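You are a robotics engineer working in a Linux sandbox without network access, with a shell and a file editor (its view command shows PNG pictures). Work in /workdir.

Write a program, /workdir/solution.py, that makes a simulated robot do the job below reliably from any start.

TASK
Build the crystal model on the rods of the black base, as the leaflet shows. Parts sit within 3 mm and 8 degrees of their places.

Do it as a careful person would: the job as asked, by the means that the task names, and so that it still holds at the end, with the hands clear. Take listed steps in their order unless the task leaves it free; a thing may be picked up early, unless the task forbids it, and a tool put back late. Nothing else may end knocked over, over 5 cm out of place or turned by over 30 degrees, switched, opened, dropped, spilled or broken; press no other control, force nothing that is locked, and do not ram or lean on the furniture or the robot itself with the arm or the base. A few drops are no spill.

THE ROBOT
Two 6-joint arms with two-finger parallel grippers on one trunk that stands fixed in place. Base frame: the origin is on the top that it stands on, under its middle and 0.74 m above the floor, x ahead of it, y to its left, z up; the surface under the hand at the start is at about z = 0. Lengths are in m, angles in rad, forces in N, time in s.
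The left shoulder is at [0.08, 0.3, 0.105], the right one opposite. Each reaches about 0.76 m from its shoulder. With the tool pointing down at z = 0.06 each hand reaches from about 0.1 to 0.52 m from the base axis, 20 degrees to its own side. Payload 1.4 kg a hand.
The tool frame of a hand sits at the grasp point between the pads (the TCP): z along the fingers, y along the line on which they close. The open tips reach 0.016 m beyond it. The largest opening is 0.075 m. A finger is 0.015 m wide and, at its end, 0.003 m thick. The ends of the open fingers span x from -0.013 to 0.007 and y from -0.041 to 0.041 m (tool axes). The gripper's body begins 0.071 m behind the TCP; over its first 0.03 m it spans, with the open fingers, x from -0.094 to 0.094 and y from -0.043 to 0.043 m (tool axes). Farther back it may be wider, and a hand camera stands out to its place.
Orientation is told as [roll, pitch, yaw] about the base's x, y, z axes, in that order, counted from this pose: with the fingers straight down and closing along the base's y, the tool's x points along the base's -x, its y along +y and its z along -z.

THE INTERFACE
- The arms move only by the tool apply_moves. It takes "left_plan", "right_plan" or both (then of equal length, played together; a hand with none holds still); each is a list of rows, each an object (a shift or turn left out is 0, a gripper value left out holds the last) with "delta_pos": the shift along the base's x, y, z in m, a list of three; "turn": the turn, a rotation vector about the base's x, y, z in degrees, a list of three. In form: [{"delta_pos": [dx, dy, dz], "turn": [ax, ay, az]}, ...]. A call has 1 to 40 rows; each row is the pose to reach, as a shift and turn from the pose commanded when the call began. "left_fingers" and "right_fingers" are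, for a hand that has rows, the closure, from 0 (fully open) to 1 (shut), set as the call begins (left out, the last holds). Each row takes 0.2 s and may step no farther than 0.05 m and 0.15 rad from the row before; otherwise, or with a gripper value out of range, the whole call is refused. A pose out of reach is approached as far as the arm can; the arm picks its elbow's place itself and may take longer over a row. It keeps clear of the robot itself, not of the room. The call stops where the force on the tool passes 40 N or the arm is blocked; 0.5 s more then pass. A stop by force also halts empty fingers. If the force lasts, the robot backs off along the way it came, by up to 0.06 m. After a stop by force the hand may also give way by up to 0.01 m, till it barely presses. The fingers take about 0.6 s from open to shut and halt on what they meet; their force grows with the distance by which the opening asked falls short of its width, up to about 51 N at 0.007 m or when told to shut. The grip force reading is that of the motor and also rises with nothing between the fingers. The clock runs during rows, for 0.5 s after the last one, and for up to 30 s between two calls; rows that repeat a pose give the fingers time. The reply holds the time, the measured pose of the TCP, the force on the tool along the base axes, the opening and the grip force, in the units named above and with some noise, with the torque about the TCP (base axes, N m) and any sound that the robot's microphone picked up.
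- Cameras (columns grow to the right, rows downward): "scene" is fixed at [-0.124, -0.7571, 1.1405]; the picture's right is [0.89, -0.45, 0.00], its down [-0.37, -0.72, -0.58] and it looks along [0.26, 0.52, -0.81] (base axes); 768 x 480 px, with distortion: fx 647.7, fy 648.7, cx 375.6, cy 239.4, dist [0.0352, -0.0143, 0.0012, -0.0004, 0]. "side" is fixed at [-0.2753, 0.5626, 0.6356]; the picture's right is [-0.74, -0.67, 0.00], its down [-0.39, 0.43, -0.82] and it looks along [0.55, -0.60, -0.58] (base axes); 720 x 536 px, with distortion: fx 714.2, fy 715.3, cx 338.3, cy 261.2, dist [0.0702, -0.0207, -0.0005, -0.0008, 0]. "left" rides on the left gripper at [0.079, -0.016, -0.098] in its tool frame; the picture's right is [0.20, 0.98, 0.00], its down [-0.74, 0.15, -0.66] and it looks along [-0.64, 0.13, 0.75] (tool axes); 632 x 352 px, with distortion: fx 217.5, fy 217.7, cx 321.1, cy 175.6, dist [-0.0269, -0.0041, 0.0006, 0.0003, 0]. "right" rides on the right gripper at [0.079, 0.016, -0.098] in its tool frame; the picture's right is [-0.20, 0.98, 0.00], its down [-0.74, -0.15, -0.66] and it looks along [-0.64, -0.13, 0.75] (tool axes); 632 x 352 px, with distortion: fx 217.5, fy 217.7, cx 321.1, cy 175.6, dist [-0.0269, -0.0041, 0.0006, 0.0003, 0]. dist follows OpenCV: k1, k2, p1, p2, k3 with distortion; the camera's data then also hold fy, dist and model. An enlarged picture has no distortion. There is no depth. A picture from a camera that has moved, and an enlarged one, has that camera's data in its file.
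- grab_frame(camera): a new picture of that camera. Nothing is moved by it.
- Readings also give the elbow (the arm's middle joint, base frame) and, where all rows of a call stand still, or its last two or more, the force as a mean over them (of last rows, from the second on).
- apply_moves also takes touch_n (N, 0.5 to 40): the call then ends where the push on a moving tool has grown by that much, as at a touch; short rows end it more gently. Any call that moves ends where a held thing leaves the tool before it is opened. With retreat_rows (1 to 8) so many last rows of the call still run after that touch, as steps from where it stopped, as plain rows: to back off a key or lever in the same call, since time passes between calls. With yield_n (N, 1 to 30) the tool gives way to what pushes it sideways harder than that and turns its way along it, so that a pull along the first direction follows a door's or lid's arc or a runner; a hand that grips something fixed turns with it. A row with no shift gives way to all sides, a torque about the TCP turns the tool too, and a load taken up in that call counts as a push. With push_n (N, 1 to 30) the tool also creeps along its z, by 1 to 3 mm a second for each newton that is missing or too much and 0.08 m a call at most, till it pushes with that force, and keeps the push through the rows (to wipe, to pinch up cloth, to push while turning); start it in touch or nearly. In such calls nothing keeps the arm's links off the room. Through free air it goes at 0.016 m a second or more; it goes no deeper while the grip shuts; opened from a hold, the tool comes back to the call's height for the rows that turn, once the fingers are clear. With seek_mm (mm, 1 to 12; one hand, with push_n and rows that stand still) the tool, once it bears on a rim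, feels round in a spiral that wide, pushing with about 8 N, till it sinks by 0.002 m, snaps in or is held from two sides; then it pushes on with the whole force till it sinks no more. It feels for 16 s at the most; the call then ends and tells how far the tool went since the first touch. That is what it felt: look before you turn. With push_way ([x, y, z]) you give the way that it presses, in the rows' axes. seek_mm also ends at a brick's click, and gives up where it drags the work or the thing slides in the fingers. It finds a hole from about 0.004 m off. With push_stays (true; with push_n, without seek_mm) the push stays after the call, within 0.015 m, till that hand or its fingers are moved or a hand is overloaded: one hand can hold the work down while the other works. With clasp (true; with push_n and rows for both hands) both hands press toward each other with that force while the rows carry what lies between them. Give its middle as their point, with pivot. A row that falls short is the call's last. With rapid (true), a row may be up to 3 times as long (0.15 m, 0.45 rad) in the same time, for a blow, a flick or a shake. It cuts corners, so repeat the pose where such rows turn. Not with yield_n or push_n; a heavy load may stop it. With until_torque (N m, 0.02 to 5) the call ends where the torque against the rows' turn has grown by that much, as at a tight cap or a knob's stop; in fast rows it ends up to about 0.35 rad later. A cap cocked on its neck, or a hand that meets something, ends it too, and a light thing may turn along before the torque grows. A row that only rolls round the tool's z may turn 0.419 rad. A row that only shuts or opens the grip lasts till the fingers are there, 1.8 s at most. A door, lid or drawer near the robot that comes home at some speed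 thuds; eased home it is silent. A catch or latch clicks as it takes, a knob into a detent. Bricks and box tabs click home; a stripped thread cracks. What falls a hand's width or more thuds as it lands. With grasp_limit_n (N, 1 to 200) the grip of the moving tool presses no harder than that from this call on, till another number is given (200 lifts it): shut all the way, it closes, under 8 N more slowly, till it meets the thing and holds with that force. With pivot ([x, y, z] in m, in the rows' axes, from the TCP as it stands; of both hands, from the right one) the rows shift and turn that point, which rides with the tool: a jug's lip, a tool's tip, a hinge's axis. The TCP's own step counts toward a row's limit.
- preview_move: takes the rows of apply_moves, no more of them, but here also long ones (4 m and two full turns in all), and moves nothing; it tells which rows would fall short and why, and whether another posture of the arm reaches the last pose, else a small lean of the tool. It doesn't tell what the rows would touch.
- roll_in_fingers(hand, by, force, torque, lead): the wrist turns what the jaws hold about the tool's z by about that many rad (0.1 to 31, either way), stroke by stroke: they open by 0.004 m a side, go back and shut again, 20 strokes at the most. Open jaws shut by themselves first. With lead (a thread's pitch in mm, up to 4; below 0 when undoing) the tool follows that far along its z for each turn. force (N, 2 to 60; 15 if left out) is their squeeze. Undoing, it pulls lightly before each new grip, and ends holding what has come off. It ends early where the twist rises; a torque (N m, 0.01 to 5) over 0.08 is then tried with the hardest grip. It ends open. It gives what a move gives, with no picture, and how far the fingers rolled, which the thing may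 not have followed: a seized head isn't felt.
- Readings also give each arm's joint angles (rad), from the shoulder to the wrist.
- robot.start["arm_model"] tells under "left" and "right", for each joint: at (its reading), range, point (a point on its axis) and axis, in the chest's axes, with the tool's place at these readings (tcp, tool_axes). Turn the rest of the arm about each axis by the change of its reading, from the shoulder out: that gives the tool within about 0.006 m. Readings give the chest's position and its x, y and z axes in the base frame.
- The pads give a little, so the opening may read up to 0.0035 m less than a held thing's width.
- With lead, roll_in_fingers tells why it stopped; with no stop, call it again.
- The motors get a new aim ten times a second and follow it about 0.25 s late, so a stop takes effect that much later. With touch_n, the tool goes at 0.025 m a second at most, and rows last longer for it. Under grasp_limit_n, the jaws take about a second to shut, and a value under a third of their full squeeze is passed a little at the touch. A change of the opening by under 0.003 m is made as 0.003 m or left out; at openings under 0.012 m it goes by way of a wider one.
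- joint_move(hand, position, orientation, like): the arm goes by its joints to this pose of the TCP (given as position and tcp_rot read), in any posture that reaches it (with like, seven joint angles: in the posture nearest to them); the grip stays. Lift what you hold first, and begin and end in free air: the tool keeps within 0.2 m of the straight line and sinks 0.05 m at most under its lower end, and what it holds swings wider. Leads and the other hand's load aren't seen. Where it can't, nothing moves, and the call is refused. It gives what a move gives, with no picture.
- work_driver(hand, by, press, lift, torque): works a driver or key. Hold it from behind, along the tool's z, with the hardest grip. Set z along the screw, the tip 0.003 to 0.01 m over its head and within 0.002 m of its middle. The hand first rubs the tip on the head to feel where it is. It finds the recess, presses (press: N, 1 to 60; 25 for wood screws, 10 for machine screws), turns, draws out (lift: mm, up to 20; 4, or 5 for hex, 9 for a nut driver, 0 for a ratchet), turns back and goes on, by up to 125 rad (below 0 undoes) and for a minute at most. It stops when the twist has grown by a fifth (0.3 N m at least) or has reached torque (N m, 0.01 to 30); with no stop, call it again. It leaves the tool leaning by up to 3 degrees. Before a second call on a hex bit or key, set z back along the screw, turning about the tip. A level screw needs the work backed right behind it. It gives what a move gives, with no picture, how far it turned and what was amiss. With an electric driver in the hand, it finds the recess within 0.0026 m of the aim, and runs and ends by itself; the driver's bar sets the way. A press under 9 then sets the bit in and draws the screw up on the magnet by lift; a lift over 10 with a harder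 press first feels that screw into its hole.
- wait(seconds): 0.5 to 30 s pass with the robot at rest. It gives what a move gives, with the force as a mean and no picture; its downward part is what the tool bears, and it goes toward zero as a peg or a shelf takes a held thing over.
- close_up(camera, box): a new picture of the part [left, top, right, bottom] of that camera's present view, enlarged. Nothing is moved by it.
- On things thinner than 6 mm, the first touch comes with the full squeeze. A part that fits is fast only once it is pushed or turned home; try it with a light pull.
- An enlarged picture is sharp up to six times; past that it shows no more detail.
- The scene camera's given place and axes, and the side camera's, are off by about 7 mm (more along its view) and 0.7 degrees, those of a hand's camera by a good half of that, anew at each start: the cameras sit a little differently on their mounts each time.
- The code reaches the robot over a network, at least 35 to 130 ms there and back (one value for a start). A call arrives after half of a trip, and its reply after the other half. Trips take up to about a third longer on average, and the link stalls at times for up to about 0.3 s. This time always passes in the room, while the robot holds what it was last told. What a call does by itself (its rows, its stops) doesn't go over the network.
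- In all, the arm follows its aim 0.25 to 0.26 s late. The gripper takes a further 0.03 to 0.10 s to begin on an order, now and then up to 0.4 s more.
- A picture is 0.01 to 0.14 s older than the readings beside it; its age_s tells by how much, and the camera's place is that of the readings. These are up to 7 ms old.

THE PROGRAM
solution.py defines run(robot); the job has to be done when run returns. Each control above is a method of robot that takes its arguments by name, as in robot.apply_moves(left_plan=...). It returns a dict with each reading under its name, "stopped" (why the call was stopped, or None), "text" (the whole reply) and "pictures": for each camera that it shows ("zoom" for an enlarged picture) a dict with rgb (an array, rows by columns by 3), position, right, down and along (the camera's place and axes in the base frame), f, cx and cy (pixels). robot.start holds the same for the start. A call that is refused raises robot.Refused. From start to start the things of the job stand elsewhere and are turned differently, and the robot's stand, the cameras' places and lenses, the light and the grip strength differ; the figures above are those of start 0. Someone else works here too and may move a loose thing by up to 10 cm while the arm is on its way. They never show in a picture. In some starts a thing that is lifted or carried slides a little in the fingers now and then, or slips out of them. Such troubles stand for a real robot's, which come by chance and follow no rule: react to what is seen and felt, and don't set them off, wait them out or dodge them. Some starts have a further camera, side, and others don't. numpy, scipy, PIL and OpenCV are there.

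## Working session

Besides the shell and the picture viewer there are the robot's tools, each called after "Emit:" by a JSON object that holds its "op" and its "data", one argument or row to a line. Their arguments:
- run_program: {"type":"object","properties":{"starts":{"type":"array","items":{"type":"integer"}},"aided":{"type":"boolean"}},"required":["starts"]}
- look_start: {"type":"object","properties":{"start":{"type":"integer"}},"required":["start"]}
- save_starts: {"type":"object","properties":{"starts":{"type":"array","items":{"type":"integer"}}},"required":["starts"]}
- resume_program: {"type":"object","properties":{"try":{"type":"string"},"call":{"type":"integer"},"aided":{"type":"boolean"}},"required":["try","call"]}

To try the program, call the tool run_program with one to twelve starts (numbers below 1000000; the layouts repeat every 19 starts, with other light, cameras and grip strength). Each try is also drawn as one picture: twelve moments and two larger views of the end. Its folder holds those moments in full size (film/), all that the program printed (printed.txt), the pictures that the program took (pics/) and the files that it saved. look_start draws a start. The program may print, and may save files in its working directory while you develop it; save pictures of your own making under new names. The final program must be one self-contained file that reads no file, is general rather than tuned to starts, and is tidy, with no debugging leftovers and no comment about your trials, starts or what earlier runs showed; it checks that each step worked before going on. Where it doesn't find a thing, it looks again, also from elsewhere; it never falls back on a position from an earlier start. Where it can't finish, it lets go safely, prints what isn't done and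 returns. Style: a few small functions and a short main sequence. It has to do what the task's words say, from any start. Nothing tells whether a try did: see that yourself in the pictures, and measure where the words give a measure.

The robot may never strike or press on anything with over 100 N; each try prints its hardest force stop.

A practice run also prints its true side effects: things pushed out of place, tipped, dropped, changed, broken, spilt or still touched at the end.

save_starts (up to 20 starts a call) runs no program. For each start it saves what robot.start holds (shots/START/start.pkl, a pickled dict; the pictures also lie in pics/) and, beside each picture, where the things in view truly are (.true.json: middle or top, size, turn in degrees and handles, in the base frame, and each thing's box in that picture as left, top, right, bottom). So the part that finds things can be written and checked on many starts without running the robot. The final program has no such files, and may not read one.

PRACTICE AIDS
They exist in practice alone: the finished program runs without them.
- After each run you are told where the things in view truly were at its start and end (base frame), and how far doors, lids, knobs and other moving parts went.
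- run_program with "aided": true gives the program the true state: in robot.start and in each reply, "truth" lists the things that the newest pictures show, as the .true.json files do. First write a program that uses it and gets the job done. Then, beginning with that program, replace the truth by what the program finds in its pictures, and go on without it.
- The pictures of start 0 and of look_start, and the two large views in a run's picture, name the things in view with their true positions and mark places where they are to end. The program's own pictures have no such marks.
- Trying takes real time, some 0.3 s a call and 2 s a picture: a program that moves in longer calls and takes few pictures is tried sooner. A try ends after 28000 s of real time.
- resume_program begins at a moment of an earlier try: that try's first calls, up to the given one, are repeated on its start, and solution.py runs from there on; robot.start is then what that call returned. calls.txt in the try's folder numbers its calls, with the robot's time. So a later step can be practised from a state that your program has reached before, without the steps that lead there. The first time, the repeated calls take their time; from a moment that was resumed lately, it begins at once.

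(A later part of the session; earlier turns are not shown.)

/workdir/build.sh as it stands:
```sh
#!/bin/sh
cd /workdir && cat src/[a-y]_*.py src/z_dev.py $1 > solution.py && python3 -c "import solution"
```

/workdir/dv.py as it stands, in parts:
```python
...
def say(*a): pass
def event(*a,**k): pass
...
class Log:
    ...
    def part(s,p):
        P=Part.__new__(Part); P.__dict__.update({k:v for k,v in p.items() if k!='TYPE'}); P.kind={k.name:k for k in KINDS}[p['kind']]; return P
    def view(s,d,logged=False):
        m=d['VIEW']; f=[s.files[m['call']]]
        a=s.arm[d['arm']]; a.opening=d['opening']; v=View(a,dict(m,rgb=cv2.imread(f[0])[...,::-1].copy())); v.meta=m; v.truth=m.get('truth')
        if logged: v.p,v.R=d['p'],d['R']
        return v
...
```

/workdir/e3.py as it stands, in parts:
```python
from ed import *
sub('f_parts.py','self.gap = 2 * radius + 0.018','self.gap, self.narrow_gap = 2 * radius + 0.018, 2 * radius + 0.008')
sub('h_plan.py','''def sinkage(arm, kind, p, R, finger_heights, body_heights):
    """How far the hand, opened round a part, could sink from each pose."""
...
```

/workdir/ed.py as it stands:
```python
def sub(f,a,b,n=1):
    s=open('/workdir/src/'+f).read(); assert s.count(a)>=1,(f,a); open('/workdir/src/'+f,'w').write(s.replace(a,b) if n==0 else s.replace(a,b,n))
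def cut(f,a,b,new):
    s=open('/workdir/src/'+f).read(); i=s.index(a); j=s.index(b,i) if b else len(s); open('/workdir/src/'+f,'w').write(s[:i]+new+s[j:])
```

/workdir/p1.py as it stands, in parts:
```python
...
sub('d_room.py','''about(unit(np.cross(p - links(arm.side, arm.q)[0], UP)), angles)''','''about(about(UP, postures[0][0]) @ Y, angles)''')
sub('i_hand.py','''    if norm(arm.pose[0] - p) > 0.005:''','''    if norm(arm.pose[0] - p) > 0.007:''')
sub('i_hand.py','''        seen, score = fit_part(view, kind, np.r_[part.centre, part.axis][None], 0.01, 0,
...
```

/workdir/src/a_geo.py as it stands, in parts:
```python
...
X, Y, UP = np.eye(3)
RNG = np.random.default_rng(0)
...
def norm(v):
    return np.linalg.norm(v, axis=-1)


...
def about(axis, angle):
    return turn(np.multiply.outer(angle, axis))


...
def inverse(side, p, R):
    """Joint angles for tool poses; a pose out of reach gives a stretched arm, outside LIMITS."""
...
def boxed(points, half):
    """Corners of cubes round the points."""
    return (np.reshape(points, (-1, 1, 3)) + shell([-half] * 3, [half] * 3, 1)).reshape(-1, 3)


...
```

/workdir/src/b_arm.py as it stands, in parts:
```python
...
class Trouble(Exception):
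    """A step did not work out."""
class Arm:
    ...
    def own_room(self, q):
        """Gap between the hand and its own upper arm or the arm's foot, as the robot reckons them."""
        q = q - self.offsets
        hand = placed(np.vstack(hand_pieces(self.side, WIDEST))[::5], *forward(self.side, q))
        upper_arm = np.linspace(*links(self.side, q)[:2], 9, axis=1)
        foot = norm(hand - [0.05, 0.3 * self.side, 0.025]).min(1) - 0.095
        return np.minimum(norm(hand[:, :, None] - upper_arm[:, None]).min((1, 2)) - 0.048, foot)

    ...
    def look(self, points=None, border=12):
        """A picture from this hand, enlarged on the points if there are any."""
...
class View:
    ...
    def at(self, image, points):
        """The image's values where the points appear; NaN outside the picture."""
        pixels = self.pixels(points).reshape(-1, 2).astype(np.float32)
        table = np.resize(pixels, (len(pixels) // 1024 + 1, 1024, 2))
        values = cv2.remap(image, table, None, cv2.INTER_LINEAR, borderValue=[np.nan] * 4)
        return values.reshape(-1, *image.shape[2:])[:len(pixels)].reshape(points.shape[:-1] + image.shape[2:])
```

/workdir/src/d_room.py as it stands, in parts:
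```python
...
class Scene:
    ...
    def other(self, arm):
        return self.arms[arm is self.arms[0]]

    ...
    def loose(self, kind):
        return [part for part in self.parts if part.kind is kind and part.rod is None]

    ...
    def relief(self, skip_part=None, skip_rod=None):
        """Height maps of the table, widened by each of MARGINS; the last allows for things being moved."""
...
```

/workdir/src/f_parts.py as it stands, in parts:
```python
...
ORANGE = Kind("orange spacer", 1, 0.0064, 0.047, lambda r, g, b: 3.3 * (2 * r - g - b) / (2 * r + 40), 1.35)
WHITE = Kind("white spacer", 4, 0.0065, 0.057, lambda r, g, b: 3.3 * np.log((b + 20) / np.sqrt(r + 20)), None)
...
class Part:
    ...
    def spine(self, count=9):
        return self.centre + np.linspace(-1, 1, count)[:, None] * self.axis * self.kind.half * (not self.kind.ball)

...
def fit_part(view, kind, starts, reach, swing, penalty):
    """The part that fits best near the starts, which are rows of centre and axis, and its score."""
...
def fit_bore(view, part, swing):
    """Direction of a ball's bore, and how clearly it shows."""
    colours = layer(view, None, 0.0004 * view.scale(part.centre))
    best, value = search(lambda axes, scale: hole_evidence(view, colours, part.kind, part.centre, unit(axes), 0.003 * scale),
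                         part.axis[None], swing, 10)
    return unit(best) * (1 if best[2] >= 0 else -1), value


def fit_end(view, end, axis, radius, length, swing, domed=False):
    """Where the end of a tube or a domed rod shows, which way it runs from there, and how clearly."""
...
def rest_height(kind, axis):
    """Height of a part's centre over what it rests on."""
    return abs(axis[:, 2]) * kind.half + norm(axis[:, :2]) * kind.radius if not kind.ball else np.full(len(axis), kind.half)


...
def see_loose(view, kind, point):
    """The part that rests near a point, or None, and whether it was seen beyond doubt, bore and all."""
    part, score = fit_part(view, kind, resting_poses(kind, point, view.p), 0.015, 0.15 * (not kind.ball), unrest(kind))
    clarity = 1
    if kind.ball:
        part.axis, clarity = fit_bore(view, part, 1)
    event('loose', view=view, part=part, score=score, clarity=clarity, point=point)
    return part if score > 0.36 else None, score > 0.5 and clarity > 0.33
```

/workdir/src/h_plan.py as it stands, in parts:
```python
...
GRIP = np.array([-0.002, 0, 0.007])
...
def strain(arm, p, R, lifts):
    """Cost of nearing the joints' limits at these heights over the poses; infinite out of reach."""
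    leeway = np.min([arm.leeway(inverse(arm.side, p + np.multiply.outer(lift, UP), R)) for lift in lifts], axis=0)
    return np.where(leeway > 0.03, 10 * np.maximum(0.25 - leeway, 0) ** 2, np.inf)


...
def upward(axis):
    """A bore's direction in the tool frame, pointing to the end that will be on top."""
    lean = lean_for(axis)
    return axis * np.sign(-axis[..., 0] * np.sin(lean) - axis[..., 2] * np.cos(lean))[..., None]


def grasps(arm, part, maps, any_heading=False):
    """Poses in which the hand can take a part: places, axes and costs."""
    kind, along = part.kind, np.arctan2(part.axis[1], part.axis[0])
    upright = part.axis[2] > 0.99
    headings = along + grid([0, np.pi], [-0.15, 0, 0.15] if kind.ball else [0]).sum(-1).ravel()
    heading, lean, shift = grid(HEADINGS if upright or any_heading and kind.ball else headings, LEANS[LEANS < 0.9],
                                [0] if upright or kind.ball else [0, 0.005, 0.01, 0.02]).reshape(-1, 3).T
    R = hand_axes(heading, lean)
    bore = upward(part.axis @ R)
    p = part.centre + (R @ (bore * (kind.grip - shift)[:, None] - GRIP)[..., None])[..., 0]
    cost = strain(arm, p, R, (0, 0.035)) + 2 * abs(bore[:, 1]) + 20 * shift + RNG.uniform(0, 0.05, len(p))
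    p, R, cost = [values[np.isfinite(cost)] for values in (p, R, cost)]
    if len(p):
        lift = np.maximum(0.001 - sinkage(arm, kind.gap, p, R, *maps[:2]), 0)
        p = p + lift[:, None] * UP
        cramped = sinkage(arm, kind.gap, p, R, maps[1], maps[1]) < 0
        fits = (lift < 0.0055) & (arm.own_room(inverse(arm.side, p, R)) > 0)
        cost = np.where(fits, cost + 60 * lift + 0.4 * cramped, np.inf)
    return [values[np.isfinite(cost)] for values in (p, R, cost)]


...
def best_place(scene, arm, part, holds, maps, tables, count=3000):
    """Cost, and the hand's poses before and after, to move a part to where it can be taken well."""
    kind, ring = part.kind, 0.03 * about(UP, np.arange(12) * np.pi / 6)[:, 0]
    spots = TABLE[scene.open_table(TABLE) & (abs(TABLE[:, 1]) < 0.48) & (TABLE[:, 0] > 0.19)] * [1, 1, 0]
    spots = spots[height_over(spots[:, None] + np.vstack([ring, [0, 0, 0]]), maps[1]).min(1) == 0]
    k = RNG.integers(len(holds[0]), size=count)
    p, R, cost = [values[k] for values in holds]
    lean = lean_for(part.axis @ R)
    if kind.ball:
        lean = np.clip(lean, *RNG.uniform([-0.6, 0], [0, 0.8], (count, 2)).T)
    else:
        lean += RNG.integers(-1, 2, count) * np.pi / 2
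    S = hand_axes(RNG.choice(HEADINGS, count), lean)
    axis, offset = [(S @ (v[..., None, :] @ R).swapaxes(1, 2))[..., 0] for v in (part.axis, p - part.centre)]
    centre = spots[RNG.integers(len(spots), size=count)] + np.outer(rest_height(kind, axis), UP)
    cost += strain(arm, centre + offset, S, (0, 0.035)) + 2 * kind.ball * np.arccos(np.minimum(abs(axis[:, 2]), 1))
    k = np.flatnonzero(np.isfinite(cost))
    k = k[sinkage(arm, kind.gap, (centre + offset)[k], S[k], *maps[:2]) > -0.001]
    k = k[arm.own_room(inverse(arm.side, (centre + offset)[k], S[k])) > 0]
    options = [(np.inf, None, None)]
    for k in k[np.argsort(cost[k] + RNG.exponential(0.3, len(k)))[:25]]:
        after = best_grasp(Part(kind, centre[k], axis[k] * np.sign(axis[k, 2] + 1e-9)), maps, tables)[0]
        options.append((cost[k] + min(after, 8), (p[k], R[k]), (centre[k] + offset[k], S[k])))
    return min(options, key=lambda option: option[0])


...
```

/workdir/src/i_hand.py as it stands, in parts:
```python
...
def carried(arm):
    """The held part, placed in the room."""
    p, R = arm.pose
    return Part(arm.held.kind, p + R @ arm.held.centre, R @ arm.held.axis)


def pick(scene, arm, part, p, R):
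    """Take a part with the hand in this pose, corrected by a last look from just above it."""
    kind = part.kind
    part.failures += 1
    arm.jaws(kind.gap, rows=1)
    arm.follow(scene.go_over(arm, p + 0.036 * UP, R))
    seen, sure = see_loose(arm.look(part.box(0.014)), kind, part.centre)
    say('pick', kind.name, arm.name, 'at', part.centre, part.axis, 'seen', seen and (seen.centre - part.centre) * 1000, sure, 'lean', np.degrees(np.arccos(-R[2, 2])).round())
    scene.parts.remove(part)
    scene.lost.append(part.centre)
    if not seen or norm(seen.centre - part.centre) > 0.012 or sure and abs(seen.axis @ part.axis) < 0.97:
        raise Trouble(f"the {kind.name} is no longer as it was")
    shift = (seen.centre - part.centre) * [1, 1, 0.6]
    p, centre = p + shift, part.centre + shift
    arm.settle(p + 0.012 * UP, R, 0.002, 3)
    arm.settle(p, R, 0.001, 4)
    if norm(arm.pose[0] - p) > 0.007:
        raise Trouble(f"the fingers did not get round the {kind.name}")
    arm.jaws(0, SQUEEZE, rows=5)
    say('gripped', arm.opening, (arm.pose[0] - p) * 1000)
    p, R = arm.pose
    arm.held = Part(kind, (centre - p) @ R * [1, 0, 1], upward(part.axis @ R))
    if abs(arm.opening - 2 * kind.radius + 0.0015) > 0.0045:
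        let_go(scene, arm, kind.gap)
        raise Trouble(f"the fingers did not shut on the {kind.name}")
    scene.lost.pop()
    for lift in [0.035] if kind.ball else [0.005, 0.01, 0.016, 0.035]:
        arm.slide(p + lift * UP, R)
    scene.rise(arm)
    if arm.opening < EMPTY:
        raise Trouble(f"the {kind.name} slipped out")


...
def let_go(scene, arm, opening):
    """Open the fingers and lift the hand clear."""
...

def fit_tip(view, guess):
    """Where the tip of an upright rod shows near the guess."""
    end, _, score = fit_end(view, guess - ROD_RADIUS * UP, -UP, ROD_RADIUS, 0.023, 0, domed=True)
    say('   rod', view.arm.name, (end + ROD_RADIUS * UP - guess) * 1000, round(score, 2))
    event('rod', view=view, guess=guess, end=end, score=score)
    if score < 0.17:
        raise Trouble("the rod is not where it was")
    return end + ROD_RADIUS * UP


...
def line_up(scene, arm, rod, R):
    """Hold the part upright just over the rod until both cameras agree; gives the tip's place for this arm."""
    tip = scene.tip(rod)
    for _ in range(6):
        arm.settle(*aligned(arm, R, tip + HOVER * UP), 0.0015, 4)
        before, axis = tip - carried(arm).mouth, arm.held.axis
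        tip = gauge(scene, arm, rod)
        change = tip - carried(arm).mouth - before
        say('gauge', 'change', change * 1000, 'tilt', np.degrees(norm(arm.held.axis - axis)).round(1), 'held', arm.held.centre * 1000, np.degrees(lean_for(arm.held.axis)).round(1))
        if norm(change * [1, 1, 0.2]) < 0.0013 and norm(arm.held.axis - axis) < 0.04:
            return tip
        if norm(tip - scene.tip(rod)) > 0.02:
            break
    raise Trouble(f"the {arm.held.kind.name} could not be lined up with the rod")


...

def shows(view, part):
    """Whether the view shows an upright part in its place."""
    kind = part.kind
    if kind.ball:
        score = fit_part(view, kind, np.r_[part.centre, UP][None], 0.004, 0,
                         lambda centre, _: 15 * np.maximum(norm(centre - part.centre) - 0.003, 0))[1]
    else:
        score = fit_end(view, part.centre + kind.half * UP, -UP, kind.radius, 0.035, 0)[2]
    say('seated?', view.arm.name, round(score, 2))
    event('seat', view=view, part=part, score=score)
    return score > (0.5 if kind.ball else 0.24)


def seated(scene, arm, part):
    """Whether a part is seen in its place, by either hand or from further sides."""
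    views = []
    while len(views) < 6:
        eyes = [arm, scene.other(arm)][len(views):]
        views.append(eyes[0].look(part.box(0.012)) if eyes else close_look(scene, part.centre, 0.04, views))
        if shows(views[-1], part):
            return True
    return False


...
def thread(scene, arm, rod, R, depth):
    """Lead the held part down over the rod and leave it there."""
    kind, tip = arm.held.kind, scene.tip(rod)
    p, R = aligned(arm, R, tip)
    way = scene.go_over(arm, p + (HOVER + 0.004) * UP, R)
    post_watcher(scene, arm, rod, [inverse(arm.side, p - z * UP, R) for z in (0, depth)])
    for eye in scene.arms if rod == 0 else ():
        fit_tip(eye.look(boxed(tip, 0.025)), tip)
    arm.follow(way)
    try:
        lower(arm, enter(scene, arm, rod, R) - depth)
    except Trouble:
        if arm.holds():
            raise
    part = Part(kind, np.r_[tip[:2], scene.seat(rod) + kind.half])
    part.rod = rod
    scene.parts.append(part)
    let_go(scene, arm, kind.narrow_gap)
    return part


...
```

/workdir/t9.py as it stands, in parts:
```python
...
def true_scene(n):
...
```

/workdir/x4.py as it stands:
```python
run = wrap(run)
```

```bash
cd /workdir && cat > p3.py <<'E'
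from ed import *
sub('f_parts.py','''    clarity = 1
    if kind.ball:
        part.axis, clarity = fit_bore(view, part, 1)
    event('loose', view=view, part=part, score=score, clarity=clarity, point=point)
    return part if score > 0.36 else None, score > 0.5 and clarity > 0.33
''','''    clarity = 1
    if kind.ball:
        part.axis, clarity = fit_bore(view, part, 1)
    if kind is WHITE and np.median(view.at(view.grey, part.spine(15))) < 0.18 * np.percentile(view.grey, 95):
        score = 0
    event('loose', view=view, part=part, score=score, clarity=clarity, point=point)
    return part if score > 0.36 else None, score > 0.5 and clarity > 0.33
''')
sub('h_plan.py','''    p = part.centre + (R @ (bore * (kind.grip - shift)[:, None] - GRIP)[..., None])[..., 0]
    cost = strain(arm, p, R, (0, 0.035)) + 2 * abs(bore[:, 1]) + 20 * shift + RNG.uniform(0, 0.05, len(p))
''','''    centre = np.r_[part.centre[:2], max(part.centre[2], rest_height(kind, part.axis[None])[0])]
    p = centre + (R @ (bore * (kind.grip - shift)[:, None] - GRIP)[..., None])[..., 0]
    cost = strain(arm, p, R, (0, 0.035)) + 2 * abs(bore[:, 1]) + 20 * shift + RNG.uniform(0, 0.05 + part.failures, len(p))
''')
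sub('h_plan.py','''        fits = (lift < 0.0055) & (arm.own_room(inverse(arm.side, p, R)) > 0)
        cost = np.where(fits, cost + 60 * lift + 0.4 * cramped, np.inf)
''','''        room = arm.own_room(inverse(arm.side, p, R))
        cost += 60 * lift + 0.4 * cramped + 50 * np.maximum(0.02 - room, 0)
        cost = np.where((lift < 0.0055) & (room > 0), cost, np.inf)
''')
sub('h_plan.py','''S[k])) > 0]''','''S[k])) > 0.01]''')
sub('i_hand.py','''    scene.parts.remove(part)
    scene.lost.append(part.centre)
    if not seen or norm(seen.centre - part.centre) > 0.012 or sure and abs(seen.axis @ part.axis) < 0.97:
''','''    if not seen or norm(seen.centre - part.centre) > 0.012 or sure and abs(seen.axis @ part.axis) < 0.97:
        scene.parts.remove(part)
        scene.lost.append(part.centre)
''')
sub('i_hand.py','''    p, R = arm.pose
    arm.held = Part(kind, (centre - p) @ R * [1, 0, 1], upward(part.axis @ R))
    if abs(arm.opening - 2 * kind.radius + 0.0015) > 0.0045:
        let_go(scene, arm, kind.gap)
        raise Trouble(f"the fingers did not shut on the {kind.name}")
    scene.lost.pop()
''','''    if abs(arm.opening - 2 * kind.radius + 0.0015) > 0.0045:
        let_go(scene, arm, kind.gap)
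        raise Trouble(f"the fingers did not shut on the {kind.name}")
    p, R = arm.pose
    arm.held = Part(kind, (centre - p) @ R * [1, 0, 1], upward(part.axis @ R))
    scene.parts.remove(part)
''')
sub('i_hand.py','def fit_tip(view, guess):','def fit_tip(view, guess, least=0.17):')
sub('i_hand.py','score < 0.17','score < least')
sub('i_hand.py','''    for eye in scene.arms if rod == 0 else ():
        fit_tip(eye.look(boxed(tip, 0.025)), tip)
''','''    if rod == 0:
        fit_tip(scene.other(arm).look(boxed(tip, 0.025)), tip, least=0.25)
''')
sub('i_hand.py','[1, 1, 0.2]','[1, 1, 0.15]')
cut('i_hand.py','def shows(view, part):','def seated(','''def shows(view, part):
    """Whether the view shows an upright part in its place: a ball by its outline, a spacer by either end."""
    kind = part.kind
    if kind.ball:
        score = fit_part(view, kind, np.r_[part.centre, UP][None], 0.004, 0,
                         lambda centre, _: 15 * np.maximum(norm(centre - part.centre) - 0.003, 0))[1]
        say('seated?', view.arm.name, round(score, 2))
        event('seat', view=view, part=part, score=score)
        return score > 0.5
    top = fit_end(view, part.centre + kind.half * UP, -UP, kind.radius, 0.035, 0)[2]
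    foot = fit_end(view, part.mouth, UP, kind.radius, 0.014, 0)[2]
    say('seated?', view.arm.name, round(top, 2), round(foot, 2))
    event('seat', view=view, part=part, score=top)
    return top > 0.25 or foot > 0.4


''')
E
python3 p3.py; sed -n 1,60p t9.py | head -40; (python3 t16.py drop 0 1 2 3 4 5 6 7 8 9 > /tmp/a.txt &  python3 t16.py plain 0 1 4 6 7 10 12 14 17 > /tmp/b.txt; wait; cat /tmp/a.txt /tmp/b.txt)
```

```text
from dv import *
import dv

def true_scene(n):
    L=Log('009_start19'); S=L.scene
    for a in S.arms: a.offsets=np.zeros(6); a.read=parked(a)
    T={}
    for f in glob.glob(f'/workdir/shots/{n}/pics/*.true.json'):
        for t in json.load(open(f))['things']: T[(t['name'],tuple(t['centre']))]=t
    T=list(T.values()); b=[t for t in T if t['name']=='model base'][0]
    S.base=np.array([*b['centre'][:2],0,0,0,np.radians((b['yaw']+45)%90-45)]); S.parts=[]; S.boards=[]
    K={k.name:k for k in KINDS}
    for t in T:
        if t['name'] in K:
            tl=np.radians(t['tilt']); y=RNG.uniform(0,6.28) if K[t['name']].ball else np.radians(t['yaw']+90)
            a=np.array([np.sin(tl)*np.cos(y),np.sin(tl)*np.sin(y),np.cos(tl)]); S.parts.append(Part(K[t['name']],np.array(t['centre']),a*(1 if a[2]>=0 else -1)))
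    W=[p for p in S.parts if p.kind is WHITE]
    for side in (1,-1):
        w=sorted([p.centre for p in W if (p.centre[1]-S.base[1])*side>0],key=lambda c:c[1]*side); d=unit((w[1]-w[0])*side); yaw=np.arctan2(d[1],d[0])-np.pi/2
        c=w[0]+side*d*(0.09 if side>0 else 0.03)-0.035*np.array([np.cos(yaw),np.sin(yaw),0]); S.boards.append(np.array([*c[:2],yaw]))
    xs=[p.centre[0] for p in S.parts if abs(p.centre[1]-S.base[1])<0.22]
    S.leaflet=np.array([max(S.base[0]+0.095,max(xs)+0.025),S.base[1],0])
    return S
if __name__=='__main__':
  for n in map(int,sys.argv[1:]):
    S=true_scene(n); out=[]; t0=time.time()
    far=sorted(range(1,5),key=lambda r:-S.tip(r)[0])
    for kind,rods in (ORANGE,[0]),(PURPLE,[0]),(GREEN,far),(WHITE,far),(GREEN,far):
        for rod in rods:
            for att in range(4):
                tabs={a:lean_costs(S,a,kind,rod) for a in S.arms}
                opts=[(best_grasp(p,S.relief(skip_part=p),tabs),p) for p in S.parts if p.kind is kind and p.rod is None]
                (c,arm,p,R),P=min(opts,key=lambda o:o[0][0])
                if arm: out.append(f'{kind.name[0]}{arm.name[0].upper()}{c:.1f}/{np.degrees(lean_for(P.axis@R)):.0f}'); break
                t1=time.time(); c,arm,*g=best_relay(S,P,S.relief(skip_part=P),tabs)
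                if not arm: out.append(f'[{kind.name[0]} STUCK {P.centre[:2].round(2)}]'); break
                _,_,h=best_place(S,arm,P,[np.array([v]) for v in (*g,0.0)],S.relief(skip_part=P),tabs)
                t=np.degrees(np.arccos(P.axis[2])); P.centre=h[0]+h[1]@g[1].T@(P.centre-g[0]); P.axis=h[1]@g[1].T@P.axis; P.axis*=np.sign(P.axis[2]+1e-9)
                out.append(f'[relay {c:.1f} t{t:.0f}>{np.degrees(np.arccos(min(1,P.axis[2]))):.0f} {P.centre.round(3)} {time.time()-t1:.0f}s]')
            P.centre=np.r_[S.tip(rod)[:2],S.seat(rod)+kind.half]; P.axis=UP; P.rod=rod
0 oL0.1/25 * [relay 1.0 t84>26] pL0.1/21 gL0.4/30 * gR0.5/21 gR0.3/35 gL0.4/45 * wL1.3/70 wL0.0/25 wR0.0/25 wR0.0/25 gR0.0/20 * gL0.0/21 gR0.0/25 [relay 0.3 t83>4] gL0.1/19 18s
1 * oR1.4/65 * pR0.1/28 gL0.3/50 gL1.6/48 gL0.4/45 gL0.4/35 * wL0.6/60 * wR1.0/70 * wL0.9/70 wR0.1/30 gL0.0/35 * gL0.3/48 gR0.0/30 [relay 0.0 t69>1] gL0.0/26 16s
2 * [o STUCK [0.26 0.28]] pL0.1/30 [relay 2.5 t69>61] gL0.4/31 * gL1.8/71 * gL1.0/22 * gR0.4/46 wL0.0/25 wL0.2/25 * wL0.9/70 wL0.1/40 gL0.0/25 gR0.0/25 gR0.0/25 gR0.1/20 13s
3 * oL2.0/75 * [relay 0.5 t66>11] pL0.1/21 * gR0.4/48 gL0.3/45 gL0.4/30 gL0.4/35 wL0.1/35 wL0.0/30 * wL0.6/55 * wR0.6/55 gR0.1/40 * gL0.0/25 gR0.1/30 gR0.1/40 14s
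4 oL0.1/25 * [relay 0.1 t34>1] pR0.1/29 gL0.5/30 * gL0.4/28 gL0.3/50 gL0.4/45 * wR1.5/75 * wR2.2/75 * wR1.5/75 wL0.0/25 gR0.0/30 gL0.0/25 * gL0.0/20 gL0.4/25 16s
5 oL0.2/20 pR0.1/20 gL0.4/30 gL0.5/35 * gL0.4/29 gL0.4/30 wL0.0/30 wL0.1/40 * wR0.8/55 * [relay 0.5 t90>90] wL0.5/55 gR0.5/35 * gL0.2/32 gR0.0/30 gR0.1/25 13s
6 * [o STUCK [0.19 0.32]] pR0.4/35 gL0.5/30 gL0.4/30 * [relay 1.2 t56>22] gL0.4/42 * gL0.4/49 * wR0.7/90! * wR1.2/90! * wR0.8/90! wL0.0/25 gR0.1/40 * gL0.0/25 gL0.0/20 gL0.1/30 16s
7 oR0.0/20 [relay 0.2 t83>6] pR0.0/19 gR0.4/30 * [relay 1.4 t89>31] gL0.3/46 * gL2.0/12! gR0.5/35 * wL1.0/55 wL0.0/25 * wL1.3/55 * wL1.2/75 gR0.0/25 gR0.1/20 * gL0.0/26 * gR0.1/25 16s
8 * oR1.8/70 * [relay 0.4 t73>8] pL0.1/27 gL0.3/45 gR0.5/45 gR0.3/35 gL0.4/30 wL0.1/40 wR0.1/45 * wR0.8/70 wR0.1/25 [relay 0.7 t69>17] gL0.1/37 gR0.0/30 * gR0.0/28 [relay 1.1 t83>29] gL0.1/34 18s
9 oL0.2/25 * pL0.4/34 gL0.3/35 * gL2.2/35 gL0.4/45 gL0.4/30 * wL0.5/55 wR0.1/40 wR0.0/25 * wR0.9/90! gR0.1/30 gR0.0/25 gR0.0/25 * gR0.5/5! 16s
0 oL0.1/25 pR0.1/25 gR0.4/40 gL0.3/45 gR0.3/50 gR0.3/45 wR0.0/25 wL0.0/25 wR0.0/25 wR0.0/25 gR0.0/25 gL0.0/25 gR0.0/25 [relay 0.3 t83>5] gL0.1/25 22s
1 [relay 1.4 t90>90] oR1.4/65 pR0.1/28 gL0.3/50 gR0.3/45 gL0.4/45 gL0.3/35 wL0.1/40 wR0.0/35 wR0.0/35 wL0.0/30 gL0.1/30 gR0.0/30 gL0.6/63 [relay 0.2 t69>4] gL0.0/29 23s
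4 oL0.1/25 [relay 0.6 t54>15] pR0.1/30 gR0.3/35 gL0.3/50 gL0.3/45 gL0.3/45 wR0.1/35 wL0.0/25 wL0.0/25 wL0.0/30 gR0.0/30 gL0.0/25 gR0.1/25 gR0.1/39 19s
6 oL0.1/25 pR0.4/35 gR0.4/45 gL0.3/50 gL0.3/45 gL0.4/35 wR0.1/45 wL0.0/25 wL0.0/25 wL0.1/30 gR0.1/40 gL0.0/25 gL0.0/20 gR1.7/74 17s
7 oR0.0/20 [relay 0.5 t83>14] pR0.0/21 gR0.4/30 gL0.3/50 gR0.3/45 gR0.4/30 wR0.0/25 wL0.0/25 wR0.0/25 wL0.0/25 gR0.0/20 gR0.2/35 gR1.0/5 [relay 0.0 t0>0] gL0.0/25 25s
10 oL0.1/25 [relay 1.8 t83>50] pR0.1/30 gL0.4/50 gR0.4/45 gL0.3/45 gL0.3/45 wL0.0/25 wR0.0/30 wL0.0/25 wR0.1/25 gR0.1/40 gR0.0/30 gL0.2/48 [relay 0.8 t83>24] gL0.0/29 20s
12 oL0.1/25 [relay 0.9 t89>22] pL0.1/17 gR0.3/35 gL0.4/45 gL0.3/45 gL0.3/35 wR0.0/25 wL0.0/25 wL0.0/25 wR0.0/30 gR0.0/25 gL0.0/25 gL0.0/20 gR0.0/25 19s
14 oL0.1/25 pR0.1/25 gR0.3/50 gL0.3/35 gL0.3/45 gR0.3/35 wR0.0/35 wL0.0/25 wL0.0/25 wR0.0/35 gR0.0/30 gL0.0/25 gL0.1/20 gL0.6/30 17s
17 oL0.7/40 pL0.1/25 gL0.4/45 gR0.3/45 gL0.3/45 gL0.3/45 wL0.0/25 wR0.0/30 wR0.0/30 wL0.0/25 gL0.0/20 gR0.0/25 gR0.0/25 gL0.7/53 17s
```

```bash
cd /workdir && cat > t27.py <<'E'
from t16 import *
S=true_scene(1); P=S.loose(ORANGE)[0]; print(P.centre,P.axis,S.boards)
arm=S.arms[0]; r=np.random.default_rng(0)
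for k in range(12):
    arm.offsets=r.normal(0,1,6)*np.radians([.7,.7,.7,1,1,2.5]); Q=Part(ORANGE,P.centre+r.normal(0,.002,3),P.axis)
    S.parts.remove(P); m=S.relief(); S.parts.append(P)
    p,R,c=grasps(arm,Q,m,True); print(len(c),c.min().round(2) if len(c) else None,sorted(set(np.degrees(np.arctan2(R[:,2,0],-R[:,2,2])).round())))
# map of where a lying tube can be taken at all, on a bare table
S.parts=[]; S.boards=[]; S.base=np.array([0.45,-0.3,0,0,0,0]); S.leaflet=np.array([0.6,-0.3,0]); m=S.relief(); arm.offsets*=0
for x in np.arange(0.40,0.13,-0.03):
    print('%.2f'%x,' '.join(''.join('#' if len(grasps(arm,Part(ORANGE,np.array([x,y,.0064]),about(UP,a)@X),m,True)[2]) else '.' for a in np.radians([0,30,60,90,120,150])) for y in np.arange(0.45,0.1,-0.05)))
E
python3 t27.py
```

```text
[0.252 0.286 0.006] [0.9994 0.0349 0.    ] [array([ 0.3435,  0.2946, -0.1679]), array([ 0.4465, -0.2232, -0.05  ])]
9 0.65 [np.float64(-10.0), np.float64(-5.0), np.float64(0.0), np.float64(5.0), np.float64(10.0)]
14 0.42 [np.float64(-10.0), np.float64(-5.0), np.float64(0.0), np.float64(5.0), np.float64(10.0), np.float64(15.0)]
9 0.53 [np.float64(-10.0), np.float64(-5.0), np.float64(0.0), np.float64(5.0), np.float64(10.0)]
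11 0.42 [np.float64(-15.0), np.float64(-10.0), np.float64(-5.0), np.float64(0.0), np.float64(5.0), np.float64(10.0), np.float64(15.0)]
10 0.63 [np.float64(-15.0), np.float64(-10.0), np.float64(-5.0), np.float64(0.0), np.float64(5.0), np.float64(10.0)]
19 0.4 [np.float64(-20.0), np.float64(-15.0), np.float64(-10.0), np.float64(-5.0), np.float64(0.0), np.float64(5.0), np.float64(10.0), np.float64(15.0)]
21 0.25 [np.float64(-20.0), np.float64(-15.0), np.float64(-10.0), np.float64(-5.0), np.float64(0.0), np.float64(5.0), np.float64(10.0), np.float64(15.0)]
21 0.27 [np.float64(-15.0), np.float64(-10.0), np.float64(-5.0), np.float64(0.0), np.float64(5.0), np.float64(10.0), np.float64(15.0)]
13 0.42 [np.float64(-10.0), np.float64(-5.0), np.float64(0.0), np.float64(5.0), np.float64(10.0)]
10 0.47 [np.float64(-15.0), np.float64(-10.0), np.float64(-5.0), np.float64(0.0), np.float64(5.0), np.float64(10.0)]
12 0.46 [np.float64(-10.0), np.float64(-5.0), np.float64(0.0), np.float64(5.0), np.float64(10.0)]
18 0.39 [np.float64(-20.0), np.float64(-15.0), np.float64(-10.0), np.float64(-5.0), np.float64(0.0), np.float64(5.0), np.float64(10.0), np.float64(15.0)]
0.40 ###### ###### ###### ###### ###### ###### ######
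0.37 ###### ###### ###### ###### ###### ###### ######
0.34 ###### ###### ###### ###### ###### ###### ######
0.31 ###### ###### ###### ###### ###### ###### ######
0.28 ###### ###### ###### ###### ###### ###### ######
0.25 ###### ###### ###### ###### ###### ###### ######
0.22 ###### ###### ###### ###### ###### ###### ######
0.19 ###### ###### ###### ###.## ###### ###### ######
0.16 ###### ###### ###... .#.... #...## ###### ######
0.13 ###### #####. ...... ...... ...... #..### ######
```

```bash
cd /workdir && ./build.sh x4.py && python3 -c "import solution"
```

```text
(no output)
```

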